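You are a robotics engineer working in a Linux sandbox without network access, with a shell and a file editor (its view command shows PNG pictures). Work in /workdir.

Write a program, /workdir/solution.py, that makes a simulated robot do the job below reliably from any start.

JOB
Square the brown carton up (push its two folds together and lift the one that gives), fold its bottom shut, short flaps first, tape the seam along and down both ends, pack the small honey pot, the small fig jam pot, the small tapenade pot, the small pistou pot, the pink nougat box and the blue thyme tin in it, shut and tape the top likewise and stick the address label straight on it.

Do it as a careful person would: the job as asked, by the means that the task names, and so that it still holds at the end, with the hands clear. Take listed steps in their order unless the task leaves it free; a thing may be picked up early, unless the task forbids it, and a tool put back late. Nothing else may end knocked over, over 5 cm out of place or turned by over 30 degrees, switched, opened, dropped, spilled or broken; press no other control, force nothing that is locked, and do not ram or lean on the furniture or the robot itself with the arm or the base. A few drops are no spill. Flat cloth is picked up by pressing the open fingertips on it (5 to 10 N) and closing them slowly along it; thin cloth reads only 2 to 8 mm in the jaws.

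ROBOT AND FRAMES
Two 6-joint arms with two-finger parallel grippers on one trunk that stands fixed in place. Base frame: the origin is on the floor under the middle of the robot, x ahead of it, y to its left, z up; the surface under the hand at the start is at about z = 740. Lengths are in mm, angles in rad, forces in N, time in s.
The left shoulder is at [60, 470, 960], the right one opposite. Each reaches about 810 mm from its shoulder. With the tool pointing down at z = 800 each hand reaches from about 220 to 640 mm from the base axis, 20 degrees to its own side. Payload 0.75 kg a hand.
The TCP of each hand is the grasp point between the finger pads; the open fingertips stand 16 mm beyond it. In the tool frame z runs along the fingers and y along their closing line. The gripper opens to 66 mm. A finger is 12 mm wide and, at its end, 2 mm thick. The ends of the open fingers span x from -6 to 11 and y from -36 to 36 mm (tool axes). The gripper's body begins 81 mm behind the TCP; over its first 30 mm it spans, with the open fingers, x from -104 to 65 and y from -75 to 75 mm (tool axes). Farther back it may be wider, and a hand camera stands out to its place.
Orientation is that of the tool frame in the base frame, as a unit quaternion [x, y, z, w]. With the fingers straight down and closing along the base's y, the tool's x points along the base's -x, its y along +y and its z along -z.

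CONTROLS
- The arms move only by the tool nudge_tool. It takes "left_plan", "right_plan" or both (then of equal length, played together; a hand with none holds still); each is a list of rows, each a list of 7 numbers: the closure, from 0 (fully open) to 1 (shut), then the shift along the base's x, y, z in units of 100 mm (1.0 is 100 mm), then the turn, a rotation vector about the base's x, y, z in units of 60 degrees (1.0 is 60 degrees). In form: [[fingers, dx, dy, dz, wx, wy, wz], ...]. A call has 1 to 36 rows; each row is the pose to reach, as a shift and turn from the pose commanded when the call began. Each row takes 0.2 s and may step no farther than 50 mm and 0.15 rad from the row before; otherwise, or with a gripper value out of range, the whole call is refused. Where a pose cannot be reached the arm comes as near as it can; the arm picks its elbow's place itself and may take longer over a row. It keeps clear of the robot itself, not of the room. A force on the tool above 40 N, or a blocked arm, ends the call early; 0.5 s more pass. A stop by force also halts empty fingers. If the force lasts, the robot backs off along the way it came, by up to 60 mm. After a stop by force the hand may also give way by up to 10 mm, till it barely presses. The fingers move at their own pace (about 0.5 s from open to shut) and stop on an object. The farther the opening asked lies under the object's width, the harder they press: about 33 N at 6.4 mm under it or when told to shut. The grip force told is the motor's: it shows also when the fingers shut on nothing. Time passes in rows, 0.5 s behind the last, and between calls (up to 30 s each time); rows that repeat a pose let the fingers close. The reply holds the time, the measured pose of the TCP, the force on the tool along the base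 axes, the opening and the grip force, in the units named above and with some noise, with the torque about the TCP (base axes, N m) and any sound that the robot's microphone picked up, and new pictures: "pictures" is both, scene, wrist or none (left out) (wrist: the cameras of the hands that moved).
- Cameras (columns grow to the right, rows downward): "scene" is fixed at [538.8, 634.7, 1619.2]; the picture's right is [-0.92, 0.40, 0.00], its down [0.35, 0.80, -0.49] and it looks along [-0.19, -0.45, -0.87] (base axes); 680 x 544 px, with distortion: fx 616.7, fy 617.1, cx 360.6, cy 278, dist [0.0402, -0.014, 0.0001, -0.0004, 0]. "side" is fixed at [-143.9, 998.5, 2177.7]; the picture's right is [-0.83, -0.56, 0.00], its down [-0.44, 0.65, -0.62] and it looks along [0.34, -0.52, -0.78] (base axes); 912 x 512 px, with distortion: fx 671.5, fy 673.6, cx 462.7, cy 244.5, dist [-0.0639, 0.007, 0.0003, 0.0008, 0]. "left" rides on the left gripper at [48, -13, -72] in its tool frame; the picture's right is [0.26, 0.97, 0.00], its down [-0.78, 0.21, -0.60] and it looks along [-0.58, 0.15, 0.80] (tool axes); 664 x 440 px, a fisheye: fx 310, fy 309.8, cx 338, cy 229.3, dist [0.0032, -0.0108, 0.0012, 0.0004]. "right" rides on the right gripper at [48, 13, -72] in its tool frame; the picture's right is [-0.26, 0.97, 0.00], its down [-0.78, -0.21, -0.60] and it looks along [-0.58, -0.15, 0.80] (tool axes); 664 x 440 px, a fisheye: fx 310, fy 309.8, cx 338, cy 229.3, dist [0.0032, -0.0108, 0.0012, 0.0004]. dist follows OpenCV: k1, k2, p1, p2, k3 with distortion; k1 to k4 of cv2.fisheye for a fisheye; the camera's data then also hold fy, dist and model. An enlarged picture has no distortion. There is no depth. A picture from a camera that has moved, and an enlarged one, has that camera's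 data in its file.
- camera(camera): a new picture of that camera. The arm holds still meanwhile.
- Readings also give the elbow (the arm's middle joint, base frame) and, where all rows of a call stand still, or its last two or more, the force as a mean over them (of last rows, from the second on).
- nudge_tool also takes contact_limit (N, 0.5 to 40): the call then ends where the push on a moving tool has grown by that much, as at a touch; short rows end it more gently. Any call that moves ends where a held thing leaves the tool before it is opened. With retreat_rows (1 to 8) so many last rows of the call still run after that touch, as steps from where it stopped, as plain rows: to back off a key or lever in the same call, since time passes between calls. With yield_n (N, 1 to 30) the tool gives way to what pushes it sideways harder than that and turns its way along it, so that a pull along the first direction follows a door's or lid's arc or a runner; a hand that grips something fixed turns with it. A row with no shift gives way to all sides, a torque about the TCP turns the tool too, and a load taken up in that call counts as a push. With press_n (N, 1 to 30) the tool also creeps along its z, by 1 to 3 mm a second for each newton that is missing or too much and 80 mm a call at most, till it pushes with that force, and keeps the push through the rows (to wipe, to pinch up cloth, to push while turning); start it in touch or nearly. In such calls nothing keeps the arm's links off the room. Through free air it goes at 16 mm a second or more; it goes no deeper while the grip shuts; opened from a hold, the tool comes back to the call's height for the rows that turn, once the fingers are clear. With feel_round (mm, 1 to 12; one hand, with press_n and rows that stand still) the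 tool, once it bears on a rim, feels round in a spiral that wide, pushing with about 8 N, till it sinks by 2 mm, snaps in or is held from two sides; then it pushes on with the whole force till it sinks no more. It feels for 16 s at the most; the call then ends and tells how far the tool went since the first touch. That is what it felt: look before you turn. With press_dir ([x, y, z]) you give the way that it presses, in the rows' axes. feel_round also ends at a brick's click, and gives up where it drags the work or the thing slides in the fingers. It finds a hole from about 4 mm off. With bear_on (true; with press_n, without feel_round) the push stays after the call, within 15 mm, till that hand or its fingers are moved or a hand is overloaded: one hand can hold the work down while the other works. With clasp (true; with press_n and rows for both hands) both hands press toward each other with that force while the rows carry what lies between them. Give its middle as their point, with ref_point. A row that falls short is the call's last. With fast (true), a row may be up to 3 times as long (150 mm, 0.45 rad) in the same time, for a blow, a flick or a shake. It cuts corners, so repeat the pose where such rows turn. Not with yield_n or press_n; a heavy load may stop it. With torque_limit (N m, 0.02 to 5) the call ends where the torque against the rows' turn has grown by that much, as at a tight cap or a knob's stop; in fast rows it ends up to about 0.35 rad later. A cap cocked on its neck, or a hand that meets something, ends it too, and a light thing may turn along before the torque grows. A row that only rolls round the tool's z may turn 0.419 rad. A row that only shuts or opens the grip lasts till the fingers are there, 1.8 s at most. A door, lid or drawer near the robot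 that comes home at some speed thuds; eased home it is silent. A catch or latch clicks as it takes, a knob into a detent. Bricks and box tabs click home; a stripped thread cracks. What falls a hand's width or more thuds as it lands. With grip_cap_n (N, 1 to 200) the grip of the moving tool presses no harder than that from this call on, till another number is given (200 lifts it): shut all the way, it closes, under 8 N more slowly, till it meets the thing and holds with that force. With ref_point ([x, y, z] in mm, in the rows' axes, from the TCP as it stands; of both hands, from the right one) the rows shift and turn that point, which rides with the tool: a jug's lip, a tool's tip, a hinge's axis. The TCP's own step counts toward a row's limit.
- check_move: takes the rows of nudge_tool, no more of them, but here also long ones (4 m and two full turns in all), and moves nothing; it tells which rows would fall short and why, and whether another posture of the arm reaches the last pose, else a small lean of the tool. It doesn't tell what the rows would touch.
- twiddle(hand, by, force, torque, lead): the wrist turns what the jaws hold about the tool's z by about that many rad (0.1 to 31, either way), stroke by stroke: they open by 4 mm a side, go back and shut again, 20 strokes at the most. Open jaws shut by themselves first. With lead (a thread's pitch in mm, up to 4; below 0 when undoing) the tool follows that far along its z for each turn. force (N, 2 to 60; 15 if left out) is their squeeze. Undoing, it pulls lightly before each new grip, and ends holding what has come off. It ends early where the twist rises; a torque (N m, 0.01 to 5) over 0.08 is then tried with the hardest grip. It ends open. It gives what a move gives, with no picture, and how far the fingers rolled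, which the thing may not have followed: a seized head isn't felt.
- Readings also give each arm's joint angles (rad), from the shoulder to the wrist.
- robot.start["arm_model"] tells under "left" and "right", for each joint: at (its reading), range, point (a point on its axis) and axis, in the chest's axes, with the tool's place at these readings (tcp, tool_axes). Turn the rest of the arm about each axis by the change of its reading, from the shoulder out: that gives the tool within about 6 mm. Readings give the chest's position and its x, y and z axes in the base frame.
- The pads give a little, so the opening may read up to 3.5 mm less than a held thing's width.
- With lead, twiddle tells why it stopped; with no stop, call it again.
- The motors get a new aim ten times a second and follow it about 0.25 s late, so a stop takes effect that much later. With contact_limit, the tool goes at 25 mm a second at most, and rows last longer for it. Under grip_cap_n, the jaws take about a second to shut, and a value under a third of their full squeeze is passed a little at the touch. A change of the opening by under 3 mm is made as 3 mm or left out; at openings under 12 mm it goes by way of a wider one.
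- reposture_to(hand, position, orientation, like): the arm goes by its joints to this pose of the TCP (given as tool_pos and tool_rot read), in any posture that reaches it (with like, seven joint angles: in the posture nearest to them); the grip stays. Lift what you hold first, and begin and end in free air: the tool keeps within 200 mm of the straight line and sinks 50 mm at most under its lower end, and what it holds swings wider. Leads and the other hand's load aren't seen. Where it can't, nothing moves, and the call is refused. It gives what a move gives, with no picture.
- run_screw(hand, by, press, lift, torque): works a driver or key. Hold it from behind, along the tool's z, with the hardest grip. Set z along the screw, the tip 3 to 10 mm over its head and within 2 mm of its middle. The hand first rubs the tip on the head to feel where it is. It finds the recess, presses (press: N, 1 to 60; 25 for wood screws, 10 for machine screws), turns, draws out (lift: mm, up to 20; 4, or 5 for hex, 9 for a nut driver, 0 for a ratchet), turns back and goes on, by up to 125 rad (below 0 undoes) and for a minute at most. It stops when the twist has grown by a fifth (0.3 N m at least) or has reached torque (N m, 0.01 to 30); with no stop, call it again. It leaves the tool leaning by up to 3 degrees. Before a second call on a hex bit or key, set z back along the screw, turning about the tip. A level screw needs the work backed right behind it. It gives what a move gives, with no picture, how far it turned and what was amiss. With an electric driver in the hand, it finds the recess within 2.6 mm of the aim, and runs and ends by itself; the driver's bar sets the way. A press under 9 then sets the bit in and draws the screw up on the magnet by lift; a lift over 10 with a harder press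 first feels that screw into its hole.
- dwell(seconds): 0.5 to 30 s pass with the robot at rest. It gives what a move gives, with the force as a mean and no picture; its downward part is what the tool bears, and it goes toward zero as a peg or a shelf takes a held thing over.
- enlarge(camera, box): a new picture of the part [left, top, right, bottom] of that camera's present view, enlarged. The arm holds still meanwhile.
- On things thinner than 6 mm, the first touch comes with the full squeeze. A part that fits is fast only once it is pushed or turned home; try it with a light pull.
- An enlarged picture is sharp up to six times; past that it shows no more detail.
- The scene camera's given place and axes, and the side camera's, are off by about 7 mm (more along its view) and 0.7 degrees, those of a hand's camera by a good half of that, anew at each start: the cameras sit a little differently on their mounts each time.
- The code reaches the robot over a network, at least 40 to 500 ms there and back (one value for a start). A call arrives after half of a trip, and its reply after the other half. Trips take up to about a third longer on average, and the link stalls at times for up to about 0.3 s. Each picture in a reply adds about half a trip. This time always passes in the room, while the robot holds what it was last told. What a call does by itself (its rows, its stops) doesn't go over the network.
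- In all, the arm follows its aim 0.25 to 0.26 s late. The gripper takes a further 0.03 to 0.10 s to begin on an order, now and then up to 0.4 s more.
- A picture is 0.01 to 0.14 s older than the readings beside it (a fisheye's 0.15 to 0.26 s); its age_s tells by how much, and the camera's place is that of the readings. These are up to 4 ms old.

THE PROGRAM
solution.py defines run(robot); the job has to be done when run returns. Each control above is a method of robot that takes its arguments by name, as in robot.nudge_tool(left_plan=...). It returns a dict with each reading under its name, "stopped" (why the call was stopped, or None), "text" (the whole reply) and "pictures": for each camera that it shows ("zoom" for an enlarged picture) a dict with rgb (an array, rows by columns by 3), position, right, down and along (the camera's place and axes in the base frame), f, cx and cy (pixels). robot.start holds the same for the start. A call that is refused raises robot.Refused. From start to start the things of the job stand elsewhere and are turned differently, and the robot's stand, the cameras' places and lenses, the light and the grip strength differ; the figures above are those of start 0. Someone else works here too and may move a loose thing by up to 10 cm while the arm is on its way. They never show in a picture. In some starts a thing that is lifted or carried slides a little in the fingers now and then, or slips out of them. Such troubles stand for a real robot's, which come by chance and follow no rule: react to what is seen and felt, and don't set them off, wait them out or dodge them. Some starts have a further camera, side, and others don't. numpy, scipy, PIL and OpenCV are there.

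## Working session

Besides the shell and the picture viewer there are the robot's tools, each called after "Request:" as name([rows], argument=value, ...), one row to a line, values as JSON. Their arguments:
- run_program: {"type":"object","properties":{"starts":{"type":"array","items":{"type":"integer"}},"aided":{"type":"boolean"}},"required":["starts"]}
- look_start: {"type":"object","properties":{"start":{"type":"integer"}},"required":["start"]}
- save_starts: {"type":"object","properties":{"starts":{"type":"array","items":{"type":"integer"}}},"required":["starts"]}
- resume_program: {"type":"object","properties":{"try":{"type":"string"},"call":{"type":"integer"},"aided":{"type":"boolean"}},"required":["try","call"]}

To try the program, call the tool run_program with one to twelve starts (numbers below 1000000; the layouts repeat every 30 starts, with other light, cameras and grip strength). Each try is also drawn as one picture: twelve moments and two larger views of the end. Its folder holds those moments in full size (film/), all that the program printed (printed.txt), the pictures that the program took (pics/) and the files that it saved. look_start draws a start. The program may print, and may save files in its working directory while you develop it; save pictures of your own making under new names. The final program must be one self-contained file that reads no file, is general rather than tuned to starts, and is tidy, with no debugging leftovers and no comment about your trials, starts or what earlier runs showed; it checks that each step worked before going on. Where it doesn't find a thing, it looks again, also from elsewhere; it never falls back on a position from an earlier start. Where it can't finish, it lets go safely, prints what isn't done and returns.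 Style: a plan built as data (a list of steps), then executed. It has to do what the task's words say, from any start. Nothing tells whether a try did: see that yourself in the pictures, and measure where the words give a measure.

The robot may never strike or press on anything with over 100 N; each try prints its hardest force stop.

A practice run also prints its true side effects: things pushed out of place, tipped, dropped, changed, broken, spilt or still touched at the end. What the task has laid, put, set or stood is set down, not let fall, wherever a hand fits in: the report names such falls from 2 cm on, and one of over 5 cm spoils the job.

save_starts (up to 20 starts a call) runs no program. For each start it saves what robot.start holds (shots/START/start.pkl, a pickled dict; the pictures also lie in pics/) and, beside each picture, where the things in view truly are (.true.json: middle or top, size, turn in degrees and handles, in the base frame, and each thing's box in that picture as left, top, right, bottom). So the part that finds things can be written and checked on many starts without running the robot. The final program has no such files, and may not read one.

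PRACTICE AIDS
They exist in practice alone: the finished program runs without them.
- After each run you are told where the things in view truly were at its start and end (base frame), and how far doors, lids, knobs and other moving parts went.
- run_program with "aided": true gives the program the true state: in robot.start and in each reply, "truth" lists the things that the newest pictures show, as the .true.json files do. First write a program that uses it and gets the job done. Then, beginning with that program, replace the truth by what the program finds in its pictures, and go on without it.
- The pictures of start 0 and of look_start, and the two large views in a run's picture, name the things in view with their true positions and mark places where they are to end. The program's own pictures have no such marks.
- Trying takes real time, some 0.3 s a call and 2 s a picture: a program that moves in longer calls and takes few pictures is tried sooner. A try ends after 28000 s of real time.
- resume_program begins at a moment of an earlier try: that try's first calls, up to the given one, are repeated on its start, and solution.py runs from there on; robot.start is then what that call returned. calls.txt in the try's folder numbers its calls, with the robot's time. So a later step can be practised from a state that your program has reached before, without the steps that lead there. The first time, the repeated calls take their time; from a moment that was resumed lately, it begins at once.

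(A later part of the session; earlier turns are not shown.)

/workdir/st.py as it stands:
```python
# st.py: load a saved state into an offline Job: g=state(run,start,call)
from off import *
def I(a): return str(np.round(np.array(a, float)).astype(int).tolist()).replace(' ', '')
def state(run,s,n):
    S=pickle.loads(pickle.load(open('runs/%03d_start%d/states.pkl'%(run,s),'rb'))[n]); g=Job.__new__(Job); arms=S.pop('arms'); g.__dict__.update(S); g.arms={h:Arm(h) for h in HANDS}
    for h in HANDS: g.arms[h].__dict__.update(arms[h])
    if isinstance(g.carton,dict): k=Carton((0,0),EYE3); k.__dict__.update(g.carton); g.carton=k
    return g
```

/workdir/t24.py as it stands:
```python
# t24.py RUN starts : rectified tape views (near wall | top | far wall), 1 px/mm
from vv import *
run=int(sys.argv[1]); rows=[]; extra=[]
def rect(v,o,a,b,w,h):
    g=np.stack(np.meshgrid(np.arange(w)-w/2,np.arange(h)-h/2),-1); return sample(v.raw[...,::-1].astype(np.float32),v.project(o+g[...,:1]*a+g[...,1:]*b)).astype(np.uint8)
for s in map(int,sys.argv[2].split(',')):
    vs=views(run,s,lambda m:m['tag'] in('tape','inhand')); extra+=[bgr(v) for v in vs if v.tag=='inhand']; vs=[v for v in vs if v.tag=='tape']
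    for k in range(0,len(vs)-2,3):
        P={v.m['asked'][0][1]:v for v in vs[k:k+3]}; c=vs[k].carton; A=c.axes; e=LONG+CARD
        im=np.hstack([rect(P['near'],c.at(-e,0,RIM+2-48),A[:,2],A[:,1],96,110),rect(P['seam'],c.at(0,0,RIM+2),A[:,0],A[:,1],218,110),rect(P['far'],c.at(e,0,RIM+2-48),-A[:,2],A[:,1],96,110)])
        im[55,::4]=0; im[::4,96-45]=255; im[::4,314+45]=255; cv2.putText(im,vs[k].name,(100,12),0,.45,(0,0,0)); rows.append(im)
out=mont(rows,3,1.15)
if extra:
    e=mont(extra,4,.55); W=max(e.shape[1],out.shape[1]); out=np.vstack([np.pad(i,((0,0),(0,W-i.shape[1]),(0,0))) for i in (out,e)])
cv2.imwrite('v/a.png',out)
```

Request:
resume_program(try="067_start1", call=457, aided=true)

```text
start 1: the program ran to its end; ended at 930 s after 38 calls; force stops 0; side effects: none; picture: runs/070_start1/film.png
truly, at the start (base frame, mm): brown carton middle [405.0, 110.0, 742.0], turned -94.0 degrees; small honey pot middle [563.0, 401.0, 769.0], turned -116.0 degrees; brown carton inside top [365.0, 113.0, 838.0], turned -94.0 degrees; small fig jam pot middle [525.0, 321.0, 769.0], turned -116.0 degrees; small tapenade pot middle [489.0, 436.0, 769.0], turned -116.0 degrees; small pistou pot middle [451.0, 357.0, 769.0], turned -116.0 degrees; pink nougat box middle [416.0, 472.0, 762.0], turned -116.0 degrees; blue thyme tin middle [377.0, 393.0, 765.0], turned -116.0 degrees; address label middle [487.0, -258.0, 815.0], turned -93.0 degrees; brown carton back wall middle [391.0, -79.0, 752.0], turned to 178.0 degrees (shut 90.0, open 0.0); brown carton back bottom flap middle [297.0, -72.0, 752.0], turned to 0.0 degrees (shut 90.0, open 0.0); brown carton right wall middle [390.0, -89.0, 745.0], turned to 2.0 degrees (shut 90.0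, open 0.0); brown carton right bottom flap middle [300.0, -83.0, 745.0], turned to -0.0 degrees (shut 90.0, open 0.0); brown carton left wall middle [405.0, 121.0, 749.0], turned to 2.0 degrees (shut 90.0, open 0.0); brown carton left bottom flap middle [316.0, 127.0, 749.0], turned to 0.0 degrees (shut 90.0, open 0.0); brown carton front bottom flap middle [311.0, 117.0, 742.0], turned to 0.0 degrees (shut 90.0, open 0.0)
truly, at the end (base frame, mm): brown carton middle [397.0, 74.0, 787.0], turned 0.0 degrees; small honey pot middle [469.0, -57.0, 768.0], turned 121.0 degrees; brown carton inside top [398.0, -22.0, 748.0], turned 0.0 degrees; small fig jam pot middle [471.0, 11.0, 768.0], turned -78.0 degrees; small tapenade pot middle [410.0, -62.0, 768.0], turned -126.0 degrees; small pistou pot middle [411.0, 15.0, 768.0], turned -97.0 degrees; pink nougat box middle [343.0, -51.0, 761.0], turned -90.0 degrees; blue thyme tin middle [343.0, 4.0, 764.0], turned -90.0 degrees; address label middle [487.0, -258.0, 815.0], turned -93.0 degrees; red tape gun middle [448.0, -394.0, 769.0], turned 1.0 degrees; brown carton right top flap middle [460.0, -24.0, 829.0], turned to 90.0 degrees (shut 90.0, open 0.0); brown carton right wall middle [508.0, -22.0, 787.0], turned to 88.0 degrees (shut 90.0, open 0.0); brown carton front top flap middle [398.0, 26.0, 833.0], turned to 90.2 degrees (shut 90.0, open 0.0); brown carton back top flap middle [405.0, -71.0, 833.0], turned to 90.2 degrees (shut 90.0, open 0.0); label feeder middle [515.0, -259.0, 777.0], turned -93.0 degrees; brown carton front bottom flap middle [398.0, 26.0, 742.0], turned to 90.0 degrees (shut 90.0, open 0.0)
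truly, parts that move: brown carton back wall turns from 90 (shut) to 0 (open) degrees: 178 at the start, 45 to 178 on the way, 92 at the end; brown carton back bottom flap turns from 90 (shut) to 0 (open) degrees: 0 at the start, 0 to 90.3 on the way, 90 at the end; brown carton right wall turns from 90 (shut) to 0 (open) degrees: 2 at the start, 2 to 135 on the way, 88 at the end; brown carton right bottom flap turns from 90 (shut) to 0 (open) degrees: -0 at the start, -0 to 121.4 on the way, 89.8 at the end; brown carton left wall turns from 90 (shut) to 0 (open) degrees: 2 at the start, 2 to 135 on the way, 88 at the end; brown carton left bottom flap turns from 90 (shut) to 0 (open) degrees: 0 at the start, 0 to 125.1 on the way, 89.8 at the end; brown carton front bottom flap turns from 90 (shut) to 0 (open) degrees: 0 at the start, -1.3 to 90.3 on the way, 90 at the end; brown carton back top flap turns from 90 (shut) to 0 (open) degrees: 0 at the start, -0.8 to 90.3 on the way, 90.2 at the end
[25] #457   carton off [0,0,0,-2] [90,90,90,90] 
[26] #490 [end] #495 930s
```

```bash
cd /workdir && export OMP_NUM_THREADS=1; python3 t25.py 70 1 25 17; python3 t24.py 69 7; cp v/a.png v/b.png; python3 t24.py 70 1; python3 -c "
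import cv2,numpy as np
cv2.imwrite('v/a.png',np.hstack([cv2.imread('v/'+f)[:,:475] for f in ('b.png','a.png')]))"
```

```text
1 25 [400,-27,787] 0
  459 rlag [-2,1,-2] T 0.09 gap 21.6 q3 52 [-14,-7,1]  ctn[0,0,0] true[128,2,-54] pitch 91 twist 0 slid -1
  460 rlag [-5,-6,5] T 1.57 gap 26.0 q3 63 [19,6,-10]  ctn[0,0,0] true[122,1,-54] pitch 92 twist 16 slid 4 rip
  461 rlag [-3,-7,6] T 1.07 gap 26.4 q3 64 [20,6,-9]  ctn[0,0,0] true[123,2,-54] pitch 92 twist 17 slid 4
  462 rlag [-6,-7,1] T 1.46 gap 26.4 q3 65 [13,3,-11]  ctn[0,0,0] true[124,1,-19] pitch 91 twist 18 slid 5 rip
  463 rlag [0,2,-2] T -0.09 gap 21.6 q3 60 [17,8,-9]  ctn[0,0,0] true[101,12,10] pitch 98 twist 2 slid 6
  464 rlag [3,4,1] T -0.90 gap 22.0 q3 59 [-11,-4,6]  ctn[0,0,0] true[102,12,1] pitch 97 twist -1 slid 5 rip
  465 rlag [4,3,0] T -0.70 gap 22.0 q3 59 [7,3,0]  ctn[0,0,0] true[103,12,1] pitch 97 twist -1 slid 4
  466 rlag [7,-1,-1] T -0.40 gap 22.0 q3 73 [11,6,1]  ctn[0,0,0] true[65,8,1] pitch 99 twist -1 slid 5 rip
  467 rlag [6,-1,-2] T -0.40 gap 22.0 q3 73 [8,4,0]  ctn[0,0,0] true[64,7,1] pitch 99 twist -1 slid 5
  468 rlag [6,1,-1] T -0.57 gap 22.0 q3 110 [7,4,2]  ctn[0,0,0] true[-90,9,1] pitch 99 twist -1 slid 5 rip, rip, rip
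  469 rlag [2,2,3] T -0.44 gap 21.6 q3 131 [5,5,-11]  ctn[0,0,0] true[-95,10,8] pitch 41 twist -1 slid 5 rip
  470 rlag [2,1,1] T -0.39 gap 21.6 q3 136 [-2,-4,1]  ctn[0,0,0] true[-125,0,-13] pitch 41 twist -1 slid 5
  471 rlag [20,-1,16] T -0.54 gap 21.6 q3 134 [-2,-1,-10]  ctn[0,0,0] true[-67,-3,35] pitch 24 twist -1 slid 5
  472 rlag [21,-3,15] T -0.25 gap 21.6 q3 133 [-4,-5,0]  ctn[0,0,0] true[-55,-6,33] pitch 24 twist -1 slid 5 snap
  473 rlag [23,-4,18] T -0.29 gap 21.6 q3 133 [-3,-3,1]  ctn[0,0,0] true[-53,-5,1] pitch 23 twist -1 slid 5
  474 rlag [27,8,27] T 0.86 gap 22.0 q3 126 [-4,-4,7]  ctn[0,0,0] true[-37,3,1] pitch 41 twist 3 slid 5 rip, rip
```

View /workdir/v/a.png

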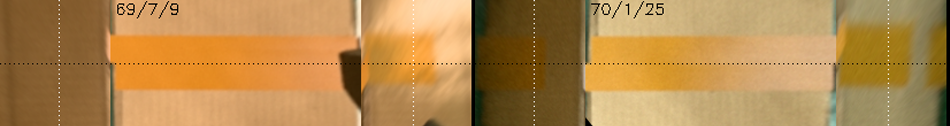

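```bash
cd /workdir && wc -l lib/*.py && cat lib/g_job.py
```

```text
   92 lib/a_geo.py
  189 lib/b_arm.py
  139 lib/c_rig.py
   90 lib/d_things.py
  165 lib/e_sight.py
  185 lib/f_eyes.py
  435 lib/g_job.py
   40 lib/h_plan.py
  117 lib/z_dev.py
 1452 total

# ---------------------------------------------------------------- the work

class Job(Eyes):
    """The steps of the job. Each looks before it acts, and checks what it has done."""

    def park(self, hands):
        for h in hands:
            self.travel(h, tip_at(vec(340, 340 * SIDE[h], 980), DOWN, 0))

    def pinch_flap(self, hand, pose):
        """Slide the half-open fingers over a flap's edge and shut them on it."""
        self.go(**{hand: (*pose[:2], .5)}, step=16)
        self.go(**{hand: (*pose[:2], 1)}, hold=2)
        if not 1 < self.arms[hand].gap < 6:
            raise Trouble(f'the {hand} hand missed the flap')

    # ------------------------------------------------------------ squaring

    def squaring(self, place, along, angle, press=0, bend=0, off=(0, 0), up=(0, 0)):
        """Both hands at the folds of the carton, which lay flat at this place and is open by an angle. The right one presses
        toward the wall's foot and bends the creases; the left one holds against it and slides the carton toward the table's middle."""
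        origin, axes = frame(place)
        slide = (SQUARED_Y - place[1]) * np.interp(angle, (20, 60), (0, 1))
        force = press * vec(0, cos(angle), -sin(angle)) + bend * vec(0, sin(angle), cos(angle))
        against = force[1] - .4 * force[2] * np.interp(angle, (15, 25, 60, 70, 86), (0, 1, 1, 0, -.5))
        left = vec(along, LONG + CARD * sin(angle) + off[0] + slide, 2.5 + up[0])
        right = vec(along, slide - LONG - 2 * WIDE * cos(angle) - off[1], CARD + 2 * WIDE * sin(angle) + up[1])
        tilts = np.interp(angle, (30, 60, 84), (17, 22, 28)), np.interp(angle, (10, 45, 87, 112), (14, 35, 40, 32))
        return {'left': tip_at(origin + axes @ left, axes @ rot(X, -tilts[0]) @ aim(-Z, -Y), 1, (9, 0, 16), axes @ (-max(against, 0) * Y)),
                'right': tip_at(origin + axes @ right, axes @ rot(X, tilts[1]) @ DOWN, 0, (0, -33, 16), axes @ force)}

    def squaring_ease(self, place, along):
        way = [self.squaring(place, along, 2, off=(7, 7))] + [self.squaring(place, along, a) for a in (12, 20, 32, 50, 86)]
        rim = box_skin(flat_boxes(place)[0], 15)
        room = min(box_distance(rim, b).min() for b in self.obstacles(but=('table', 'carton')))
        return sum(self.ease(h, [w[h] for w in way], ['carton']) for h in HANDS) - max(0, .4 - room / 40) ** 2

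    def slide_flat(self):
        """Slide the flat carton, by two fingertips on it, to where the hands get at both its folds."""
        options = [(vec(x, y, 0), along) for x in (360, 380, 400) for y in range(50, 160, 10) for along in (0, -25)]
        goal, self.along = max(options, key=lambda o: self.squaring_ease(*o) - abs(o[0] - (405, 90, 0)).sum() / 5000 + o[1] / 5000)
        for _ in range(4):
            place = self.see_flat()
            if (abs(place - goal) < (10, 6, 2.5)).all():
                return

            def tips(t, up=0, force=0):
                out = {}
                for h, y in (('left', 20), ('right', -220)):
                    a, b, p = (origin + axes @ vec(0, y, 12 + up) for origin, axes in map(frame, (place, goal, place + t * (goal - place))))
                    out[h] = tip_at(p, rot(X, -8 * SIDE[h]) @ DOWN, 1, force=force * (.4 * (t > 0) * (b - a) / max(norm(b - a), 5) - Z))
                return out

            for h in HANDS:
                self.travel(h, tips(0, 70)[h], tips(1)[h])
            self.go(**tips(0), step=15)
            self.go(**tips(0, 0, 9))
            self.go(**{h: [tips(t, 0, 9)[h] for t in (.02, .25, .5, .75, 1)] for h in HANDS}, step=8)
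            self.go(**{h: [tips(1)[h], tips(1, 70)[h]] for h in HANDS}, step=15)
            self.flat, self.things['carton'] = goal, flat_boxes(goal)
        raise Trouble('the flat carton does not slide into place')

    def square(self):
        """Push the two folds together, lift the right one, and bend the walls on past square so that they stay."""
        def hands(*state, **more):
            return self.squaring(self.flat, self.along, *state, **more)

        def opening(*angles):
            way = [hands(a, np.interp(a, (60, 86, 95, 102, 112, 125), (16, 25, 25, 15, 8, 3)), .089 * min(a, 62) + cos(a)) for a in angles]
            return {h: [w[h] for w in way] for h in HANDS}

        for h in HANDS:
            self.travel(h, hands(2, off=(7, 7), up=(60, 60))[h], *opening(12, 50, 86, 135)[h])
        self.go(**hands(2, off=(7, 7), up=(6, 5)), step=12)
        self.settle(*HANDS)
        self.go(**hands(2, off=(7, 7)), step=3)
        self.go(**hands(2), step=3)
        self.go(**hands(2, 16), hold=1)
        self.go(**opening(7), step=3, hold=1)
        self.go(**opening(12, 20, 30), step=6)
        if abs(norm(self.arms['left'].tip((9, 0, 16)) - self.arms['right'].tip((0, -33, 16))) - 387) > 7:
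            self.go(**hands(30))
            self.go(**{h: [hands(a)[h] for a in (20, 10, 4)] for h in HANDS}, step=10)
            self.go(**{h: [hands(4, off=(8, 8), up=(z, z))[h] for z in (0, 60)] for h in HANDS}, step=10)
            raise Trouble('the flat carton does not open')
        self.go(**opening(45, 60, 72, 86), step=8)
        self.go(left=hands(86, off=(14, 0), up=(3, 0))['left'], right=opening(94)['right'], step=5)
        self.go(left=[hands(86, off=(y, 0), up=(z, 0))['left'] for y, z in ((18, 45), (95, 150), (190, 230))])
        self.go(right=opening(102, 112, 125, 135.5)['right'], step=8)
        self.call('dwell', seconds=7)
        self.go(right=[hands(a, 0, bend, up=(0, up))['right'] for a, bend, up in ((130, 3, 1), (115, 1, 1), (100, 0, 2), (90, 0, 3), (78, 0, 4))], step=6)
        self.go(right=hands(76, off=(0, 20), up=(0, 50))['right'], step=12)
        self.expect(Carton((self.flat[0], SQUARED_Y), rot(Z, self.flat[2]) @ LYING))
        if abs(self.see_carton('left').skew) > 18:
            raise Trouble('the carton does not stay square')

    # ------------------------------------------------------------ moving the carton

    def tip(self, place, axes, contact):
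        """Clasp the carton by its sides, lift it a little, tip it by a quarter turn and set it down at a place."""
        start = self.carton
        across = np.round(start.axes.T @ Y * .7)
        half, before = abs(across @ vec(LONG, WIDE, 0)) + 1.5, start.axes @ across
        yaw = wrap(heading(axes @ across) - heading(before))
        turn = np.degrees(logm(rot(Z, -yaw) @ axes @ start.axes.T) @ before)
        down = -Z * np.sign(start.axes[2, 2] + axes[2, 2])

        def hands(t, up=0, out=0, force=0):
            carton = start.but(start.middle[:2] + t * (place - start.middle[:2]), rot(Z, yaw * t) @ rot(before, turn * t) @ start.axes)
            p, side, eye = carton.at(*contact) + up * Z, carton.axes @ across, carton.axes @ down
            lean = 11 * eye[2]
            return {'left': tip_at(p + (half + out) * side, aim(-cos(lean) * side - sin(lean) * eye, eye), 0, force=-force * side),
                    'right': tip_at(p - (half + out) * side, aim(cos(11) * side - sin(11) * Z, -Z), 1, force=force * side)}

        way = [hands(0, 0, 0, 10)] + [hands(t, 15, 0, 10) for t in np.linspace(0, 1, 10)] + [hands(1, 0, 0, 10)]
        for h in HANDS:
            self.travel(h, hands(0, 15, 25)[h], *[w[h] for w in way])
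        self.go(**hands(0, 0, 3), step=10)
        self.go(**way[0])
        self.go(**way[1], step=12)
        self.go(**{h: [w[h] for w in way[2:]] for h in HANDS}, step=12, turn=5)
        self.go(**hands(1))
        self.go(**hands(1, 15, 25), step=10)
        self.expect(start.but(place, axes))
        self.see_carton('left')

    def other_end(self):
        """From here on, work on the end that is still open."""
        self.expect(Carton(self.carton.middle, self.carton.axes @ rot(Y, 180), lower=90))

    def swing(self, place):
        """Take the carton by a long flap and turn it till its seam runs away from the robot."""
        start = self.carton

        def hand(t, back=0, grip=1, up=0):
            carton = start.but(start.middle[:2] + t * (place - start.middle[:2]), rot(Z, (1 - t) * heading(start.axes[:, 0])))
            crease, axes = carton.flap('left')
            R = carton.axes @ rot(Y, 15 - 37 * t) @ DOWN
            return tip_at(crease + 66 * axes[:, 1] - back * R[:, 2] + up * Z, R, grip)

        self.park(['right'])
        self.travel('left', hand(0, 55, .5), hand(.5), hand(1))
        self.pinch_flap('left', hand(0))
        self.go(left=[hand(t, up=2) for t in np.linspace(0, 1, 6)] + [hand(1)], step=12, turn=4)
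        self.go(left=hand(1, 0, .6), hold=2)
        self.go(left=[hand(1, 42, .6), (hand(1, 42)[0] + vec(-20, 50, 10), None)])
        self.expect(start.but(place, EYE3))
        self.see_carton('left')

    def shove(self, hand, place):
        """Push the upright carton sideways to a place with the tips of an open hand."""
        start, s = self.carton, SIDE[hand]

        def at(t, out=0, up=0, force=0):
            axes = rot(Z, heading(start.axes[:, 0]) * max(0, 1 - 2 * t))
            p = np.r_[start.middle[:2] + t * (place - start.middle[:2]), start.middle[2]] + axes @ vec(0, s * (WIDE + CARD + out), 20 + up)
            return tip_at(p, axes @ aim(vec(0, -s * cos(30), -sin(30)), -Z), 0, (-2, 0, 16), -s * force * Y)

        self.park([OTHER[hand]])
        self.travel(hand, at(0, 25, 25), at(0), at(1))
        self.go(**{hand: [at(0, 5)] + [at(t, force=2) for t in (.25, .5, 1)]}, step=10)
        self.go(**{hand: at(1, 25, 25)})
        self.expect(start.but(place, EYE3))
        self.see_carton(hand)

    # ------------------------------------------------------------ the flaps

    def fold_short(self, most, tilts, lean, aside):
        """Push both short flaps in at once, on past level, so that they stay well bent. The left hand takes the far one.
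        Tilts, lean and aside give, over the flaps' angle, how each hand stands to get there."""
        carton = self.carton

        def hand(h, angle, off=3, up=65):
            name = 'far' if h == 'left' else 'near'
            crease, axes = carton.flap(name, angle)
            out, side = carton.wall(name)[1][:, 2], carton.axes[:, 1] * SIDE[h]
            tilt, over, along = (np.interp(angle, (0, 45, 80, most), row[h]) for row in (tilts, lean, aside))
            back = cos(tilt) * (cos(over) * Z + sin(over) * side) + sin(tilt) * out
            return tip_at(crease + up * axes[:, 1] + off * axes[:, 2] + along * side, aim(-back, -out), 1, (9 if angle < tilt + 45 else 4, 0, 16))

        def both(angles, *more):
            return {h: [hand(h, a, *more) for a in angles] for h in HANDS}

        for h in HANDS:
            self.travel(h, hand(h, 0, 16, 105 if tilts[h][0] < 20 else 80), *both((0, 60, most))[h])
        self.go(**both([0], 14), step=10)
        self.go(**both(np.linspace(0, most, 10)), step=8, hold=1)
        rest = .58 * (most - 9)
        self.go(**both(np.linspace(most, rest - 12, 6)), step=10)
        self.go(**both([rest - 20], 25, 85))
        self.expect(carton.but(far=rest, near=rest, skew=0))
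        seen = self.see_carton('left')
        if min(seen.flaps['far'], seen.flaps['near']) < 35:
            raise Trouble('the short flaps do not stay bent')

    def holder(self, x, y, z, force=0, along=0, grip=0):
        """The left hand lying low across the carton's end, its fingertips at this place above the creases."""
        axes = self.carton.axes
        return tip_at(self.carton.at(x, y, RIM + z), axes @ aim(-sin(60) * Y - cos(60) * Z, Z), grip, (0, 0, 16), axes @ vec(along, 0, -force))

    def fold_long(self, tilt, most, eye):
        """Hold the short flaps down, fold each long flap over them by its end, and leave the left hand lying on both."""
        carton = self.carton

        def presser(z):
            R = carton.axes @ rot(X, max(0, z - 50) * .3) @ aim(-Z, Y)
            return tip_at(carton.at(0, -20 - max(0, z - 65) / 2, RIM + z), R, 0)

        def pinch(h, angle, back=0, grip=1):
            crease, axes = carton.flap(h, angle)
            R = carton.axes @ rot(X, angle * SIDE[h]) @ aim(sin(tilt) * X - cos(tilt) * Z, eye * Z)
            return tip_at(crease + 70 * axes[:, 1] - 78 * carton.axes[:, 0] - back * R[:, 2], R, grip)

        def fold(h):
            first = carton.flaps[h]
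            self.travel(h, pinch(h, first, 65, .5), *[pinch(h, a) for a in (first, 40, most)])
            self.pinch_flap(h, pinch(h, first))
            self.go(**{h: [pinch(h, a) for a in np.linspace(first, most, 6)[1:]]}, step=10)

        def on_flap(angle, off=3):
            return self.holder(15, WIDE + 2 - 60 * sin(angle) + off * cos(angle), 60 * cos(angle) + off * sin(angle))

        self.travel('right', presser(120), presser(0))
        self.go(right=[presser(90), presser(65)])
        self.go(right=presser(-10), step=10)
        self.expect(carton.but(far=96, near=96))
        fold('left')
        rest = .58 * (most - 9)
        self.go(left=[pinch('left', most - 15), pinch('left', rest)], step=10)
        self.go(left=pinch('left', rest, 0, .6), hold=2)
        self.go(left=pinch('left', rest, 65, .6))
        self.expect(self.carton.but(left=rest))
        self.travel('left', on_flap(rest, 50), on_flap(90))
        self.go(left=[on_flap(rest, 8)] + [on_flap(a) for a in np.linspace(rest, 90, 5)] + [self.holder(15, 37, 3, 6)], step=10)
        self.expect(self.carton.but(left=90))
        self.go(right=[presser(5), presser(65), presser(90), presser(120)])
        fold('right')
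        height = 72 * cos(most) / sin(most) + 2
        self.go(left=[self.holder(15, 37, 3), self.holder(15, 35, height + 20), self.holder(15, -25, height + 16), self.holder(15, -25, height)], step=10)
        self.go(right=pinch('right', most, 0, .85), hold=2)
        self.go(right=[pinch('right', most, 38, .85), (pinch('right', most, 38)[0] + vec(-8, -25, 50), None)])
        self.go(left=[self.holder(15, -15, 3), self.holder(-10, -15, 3, 2), self.holder(-10, -15, 3, 10)], step=5, hold=1)
        self.expect(carton.but(far=90, near=90, left=90, right=90))
        self.see_carton('right')

    # ------------------------------------------------------------ the tape

    def gun_pose(self, roll, pitch, yaw, up=0, aside=0):
        """The right hand with the gun at its place on the table, rolled onto its belly and raised by its handle."""
        origin, axes = frame(self.gun)
        G = axes @ rot(Z, yaw) @ rot(Y, pitch) @ rot(X, roll)
        origin = origin + axes @ vec(-min(10, roll), aside, up - (GUN_RIM @ G.T)[:, 2].min())
        return origin + G @ GUN_HOLD, G @ GUN_GRIP

    def take_gun(self):
        arm = self.arms['right']
        self.see_gun(self.gun, (110, 110, 25), 320)
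        p, R = self.gun_pose(0, 0, 0)
        self.travel('right', (p + 90 * Z, R, .3), (p, R))
        self.go(right=(p + 55 * Z, R))
        self.settle('right')
        seen = place_gun(self.view('right'), self.gun, (12, 12, 4))
        if seen is None:
            raise Trouble('the tape gun is not where it was')
        self.gun = seen
        p, R = self.gun_pose(0, 0, 0)
        self.go(right=[(p + 30 * Z, R), (p, R)], step=12)
        self.go(right=(p, R, 1), hold=3, limits={'grip_cap_n': 200})
        if not 18 < arm.gap < 28:
            self.go(right=[(p, R, .3), (p + 90 * Z, R)])
            raise Trouble('the hand missed the tape gun')
        del self.things['gun']
        arm.cargo = (np.vstack([box_skin(b) for b in GUN_BOXES]) - GUN_HOLD) @ GUN_GRIP
        self.go(right=[self.gun_pose(*r) for r in GUN_ROLL[1:]], step=10, turn=4)
        arm.load = .4, GUN_GRIP.T @ vec(85, 15, -3)
        self.go(right=self.gun_pose(75, 35, -14, 100), step=10)

    def put_gun(self):
        arm = self.arms['right']
        self.go(right=self.gun_pose(*GUN_ROLL[-1], 25), step=15)
        self.go(right=self.gun_pose(*GUN_ROLL[-1]), step=6)
        arm.load = None
        self.go(right=[self.gun_pose(*r) for r in GUN_ROLL[-2::-1]], step=10, turn=4)
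        self.go(right=(None, None, .3), hold=2)
        arm.cargo = np.zeros((0, 3))
        self.shift('right', 90 * Z)
        self.things['gun'] = gun_boxes(self.gun)

    def tape(self, pitch):
        """Roll a strip up the far end, along the seam and down the near end, and cut it there, while the left hand holds
        the flaps down. On the near end the gun stands at this pitch."""
        arm, carton, top, end = self.arms['right'], self.carton, RIM + 2 + 12, LONG + CARD + 12
        off = np.zeros(3)

        def roller(x, z, pitch, along=0, down=0):
            """The gun turns in the grip under load, and the hand turns on to make up for that."""
            G = carton.axes @ rot(Y, pitch) @ rot(X, 90)
            reach, force = -G @ GUN_HOLD, carton.axes @ vec(along, 0, -down)
            torque = np.cross(reach, force) / 1000
            moment = (torque + np.cross(G @ vec(85, 15, 0), 3.9 * Z) / 1000) @ G[:, 2]
            twist = np.sign(moment) * np.interp(abs(moment), (0, .5, .8, 1.1), (0, 1.5, 9.5, 14))
            y = np.interp(x, (-120, -95, 95, 120), (-18, -7, -7, -2))
            return carton.at(*off + (x, y, top + z)) - reach + off[2] * (-G[:, 0] - Z), G @ rot(Z, twist) @ GUN_GRIP, None, np.r_[force, torque]

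        def press(axis, *state):
            """Press the roller on a face, and note how far from its expected place that is met."""
            self.go(right=[roller(*state[:3]), roller(*state)], step=5, turn=3)
            off[axis] += np.clip(self.lag('right', -GUN_HOLD @ GUN_GRIP) @ carton.axes[:, axis], -12, 12)
            self.go(right=roller(*state), step=5)

        x, y, _ = (self.arms['left'].tip() - carton.middle) @ carton.axes
        self.go(left=self.holder(x, y, 3, 19, 3))
        self.go(right=[roller(end + 28, 28, 70), roller(end + 10, -53, 92)], step=20, turn=4)
        press(0, end, -53, 92, -LEG_PRESS)
        self.go(right=roller(end, -12, 92, -LEG_PRESS), step=5)
        off[:] = 0, 0, 5
        self.go(right=[roller(end - 8, -17, 96), roller(end - 8, 14, 100), roller(end - 24, 14, 100)], step=6, turn=3)
        press(2, end - 24, 0, 100, 0, 8)
        self.go(right=roller(60, 0, 100, -1, 8), step=6)
        self.go(left=[self.holder(x, y, 10), self.holder(x, 10, 14), self.holder(0, 58, 14), self.holder(0, 58, 3, 14)], step=8)
        self.go(right=roller(-94, 0, 100, -1, 8), step=8)
        self.go(right=[roller(-94, 1, 100), roller(-96, 3, 70), roller(-96, 3, pitch)], left=self.holder(0, 58, 3, 20, -3), step=10, turn=5)
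        self.go(right=[roller(-112, 3, pitch), roller(-end - 6, -9, pitch), roller(-end - 6, -16, pitch)], step=5)
        press(0, -end, -16, pitch, LEG_PRESS)
        self.go(right=roller(-end, -53, pitch, LEG_PRESS), step=5)
        self.go(right=[roller(-end, -53, 48, 5), roller(-end - 2, -53, 56, 4), roller(-end - 5, -53, 64, 4)], step=8, turn=4)
        self.go(right=[roller(-end - 30, -48, 64), roller(-end - 50, 32, 64)], step=8, turn=4)
        self.go(left=[self.holder(0, 58, 3), self.holder(-10, 100, 55)])
        self.go(right=[self.gun_pose(85, 40, -5, 200, 200), self.gun_pose(75, 35, -14, 100)], step=15)
        self.see_carton('left')
        for part, point, where in (('seam', (0, 0, RIM), (130, 60, 280)), ('near', (-LONG, 0, RIM - 25), (125, 30, 230)),
                                   ('far', (LONG, 0, RIM - 25), (68, 30, 220))):
            if not is_taped(self.look('left', self.carton.at(*point), *where), self.carton, part):
                raise Trouble(f'the tape is not on the {part} part')

    # ------------------------------------------------------------ the goods

    def pack(self, name, spot, grips):
        """Set one of the goods on a spot of the carton's floor. Grips are the ways the hand can stand there: yaw, pitch, lean."""
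        arm, carton, size = self.arms['left'], self.carton, GOODS[name]
        hold, end = vec(0 if size is POT else 14, 0, size[2] - 18), carton.at(*spot, CARD / 2 - SHORT_RIM)

        def closure(spare):
            return max(0, 1 - (size[1] + spare) / 66)

        def hand(p, axes, grip, up=0, closed=None):
            return tip_at(p + axes @ hold + up * Z, axes @ grip, closed)

        def way(place, turn, grip):
            start, axes = frame((*place[:2], place[2] + turn), BOARD)
            back, clear = wrap(heading(carton.axes[:, 0]) - place[2] - turn), (start[1] - carton.middle[1] - 195) / (start[1] - end[1])
            return [hand(start, axes, grip, up, closed) for up, closed in ((60, closure(17)), (40, None), (0, None), (60, None))] + [
                hand(start + t * (end - start), rot(Z, back * t) @ axes, grip, 205) for t in np.linspace(np.clip(clear, 0, .5), 1, 4)]

        place = self.see_good(name, self.goods[name], 300)
        options = [(turn, rot(Z, yaw) @ aim(-Z, X) @ rot(Y, pitch) @ rot(X, lean), k) for k, (yaw, pitch, lean) in enumerate(grips)
                   for turn in range(0, 360, 20 if size is POT else 180)]
        turn, grip, _ = max(options, key=lambda o: self.ease('left', way(place, *o[:2]), [name, 'board']) - abs(wrap(place[2] + o[0])) / 20000 - .03 * o[2])
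        above, hover, *rest = way(place, turn, grip)
        self.travel('left', above, *rest, hand(end, carton.axes, grip))
        self.go(left=hover, step=15)
        self.settle('left')
        seen = place_good(self.view('left'), name, place, 12, BOARD)
        if seen is None or abs(wrap(seen[2] - place[2], 180)) > 12:
            raise Trouble(f'the {name} is not where it was')
        place = vec(*seen[:2], place[2] + wrap(seen[2] - place[2], 180))
        _, hover, down, *carry = way(place, turn, grip)
        self.go(left=[hover, down], step=8)
        if self.lag('left')[2] > 7:
            raise Trouble(f'the fingers did not get round the {name}')
        self.go(left=(None, None, 1), hold=5, limits={'grip_cap_n': 12})
        if abs(arm.gap - size[1] + 2) > 6:
            self.go(left=(None, None, closure(17)), hold=2)
            raise Trouble(f'the hand missed the {name}')
        del self.things[name]
        arm.cargo, arm.load = (box_skin(good_box(name, place), 15) - down[0]) @ down[1], (.1, 16 * Z)
        inside = (arm.skin(arm.follow([*carry, hand(end, carton.axes, grip)], arm.q)[-1:], size[1] + 8)[0] - carton.middle) @ carton.axes
        inside = inside[inside[:, 2] < RIM + FLAP]
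        middle = end - carton.axes @ ((inside.min(0) + inside.max(0)) / 2 * [1, 1, 0])
        self.go(left=[*carry, hand(middle, carton.axes, grip, 205)])
        self.settle('left')
        self.go(left=[hand(p, carton.axes, grip, up) for p, up in ((middle, 56), (end, 50), (end, 10))], step=12)
        self.go(left=hand(end, carton.axes, grip, -5), step=4)
        arm.cargo, arm.load = np.zeros((0, 3)), None
        self.go(left=hand(end, carton.axes, grip, -3, closure(9)), hold=3)
        self.go(left=[hand(p, carton.axes, grip, up) for p, up in ((end, 40), (middle, 56), (middle, 205))], step=15, limits={'grip_cap_n': 200})
        self.packed[name] = self.find(f'the packed {name}', lambda view: place_good(view, name, end, 30, end[2]), 'left', carton.middle, 110, 82, 300)

    # ------------------------------------------------------------ the label

    def stick_label(self):
        """Take the label by its free end, lay it along the seam on one flap and wipe it down."""
        self.label = self.find('the label', lambda view: place_label(view, self.label, (110, 110, 25)), 'right', vec(*self.label[:2], LABEL_TOP), 160, 60, 240)
        origin, axes = frame(self.label, LABEL_TOP)

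        def pinch(x, z, tilt, grip=None):
            return tip_at(origin + axes @ vec(x - LABEL_HALF[0] + 13, 0, z), axes @ aim(cos(tilt) * X - sin(tilt) * Z, Y), grip)

        def lay(x, z, tilt, grip=None):
            return tip_at(self.carton.at(x, 38, RIM + 2 + z), self.carton.axes @ aim(cos(tilt) * X - sin(tilt) * Z, Y), grip)

        def wiper(x, y, z, force=0):
            return self.holder(x, 38 + y, 3 + z, force, grip=.6)

        self.travel('left', wiper(27, 120, 70), wiper(27, 0, 0))
        self.travel('right', pinch(-45, 12, 15, .6), pinch(0, 0, 15), lay(-38, 70, 5), lay(-42, 6, 22))
        self.go(right=pinch(-25, 3, 15))
        self.settle('right')
        self.go(right=pinch(0, 0, 15), step=8)
        self.go(right=(None, None, 1), hold=3)
        self.go(right=[pinch(-4, 8, 10), pinch(-15, 30, 5)], step=5)
        self.go(right=pinch(-40, 90, 5), step=10)
        if not holds_label(self.view('right')):
            raise Trouble('the hand missed the label')
        self.things['feeder'] = feeder_boxes(self.label)[:1]
        self.go(right=lay(-38, 70, 5))
        self.go(right=lay(-38, 42, 5), step=10)
        self.settle('right')
        self.go(right=[lay(-38, 25, 5), lay(-41, 14, 14), lay(-42, 6, 22)], step=4, turn=3)
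        self.go(left=[wiper(27, 0, 30), wiper(27, 0, 0), wiper(27, 0, 0, 8)], step=10)
        self.go(left=wiper(12, 0, 0, 8), step=5)
        self.go(right=(None, None, .85), hold=2)
        self.go(right=[lay(-70, 6, 22), lay(-100, 25, 22)], step=5)
        self.go(right=lay(-110, 80, 22))
        self.go(left=[wiper(-34, 0, 0, 8), wiper(34, 0, 0, 8)], step=8)
        self.go(left=[wiper(34, 0, 0), wiper(34, 0, 20), wiper(20, 130, 90)])
        aim_at, turn = self.carton.at(0, 38, RIM + 2), heading(self.carton.axes[:, 0])
        stuck = self.find('the label', lambda view: place_label(view, vec(*aim_at[:2], turn), (40, 40, 20), aim_at[2]), 'left', aim_at, 130, 65, 260)
        if abs(stuck[2] - turn) > 8:
            raise Trouble('the label is not straight')


SQUARED_Y, LEG_PRESS = -14, 5.6
GUN_ROLL = [(0, 0, 0), (8, 3, 0), (16, 6, 0), (30, 10, -3), (45, 15, -6), (60, 22, -10), (70, 30, -14)]
```

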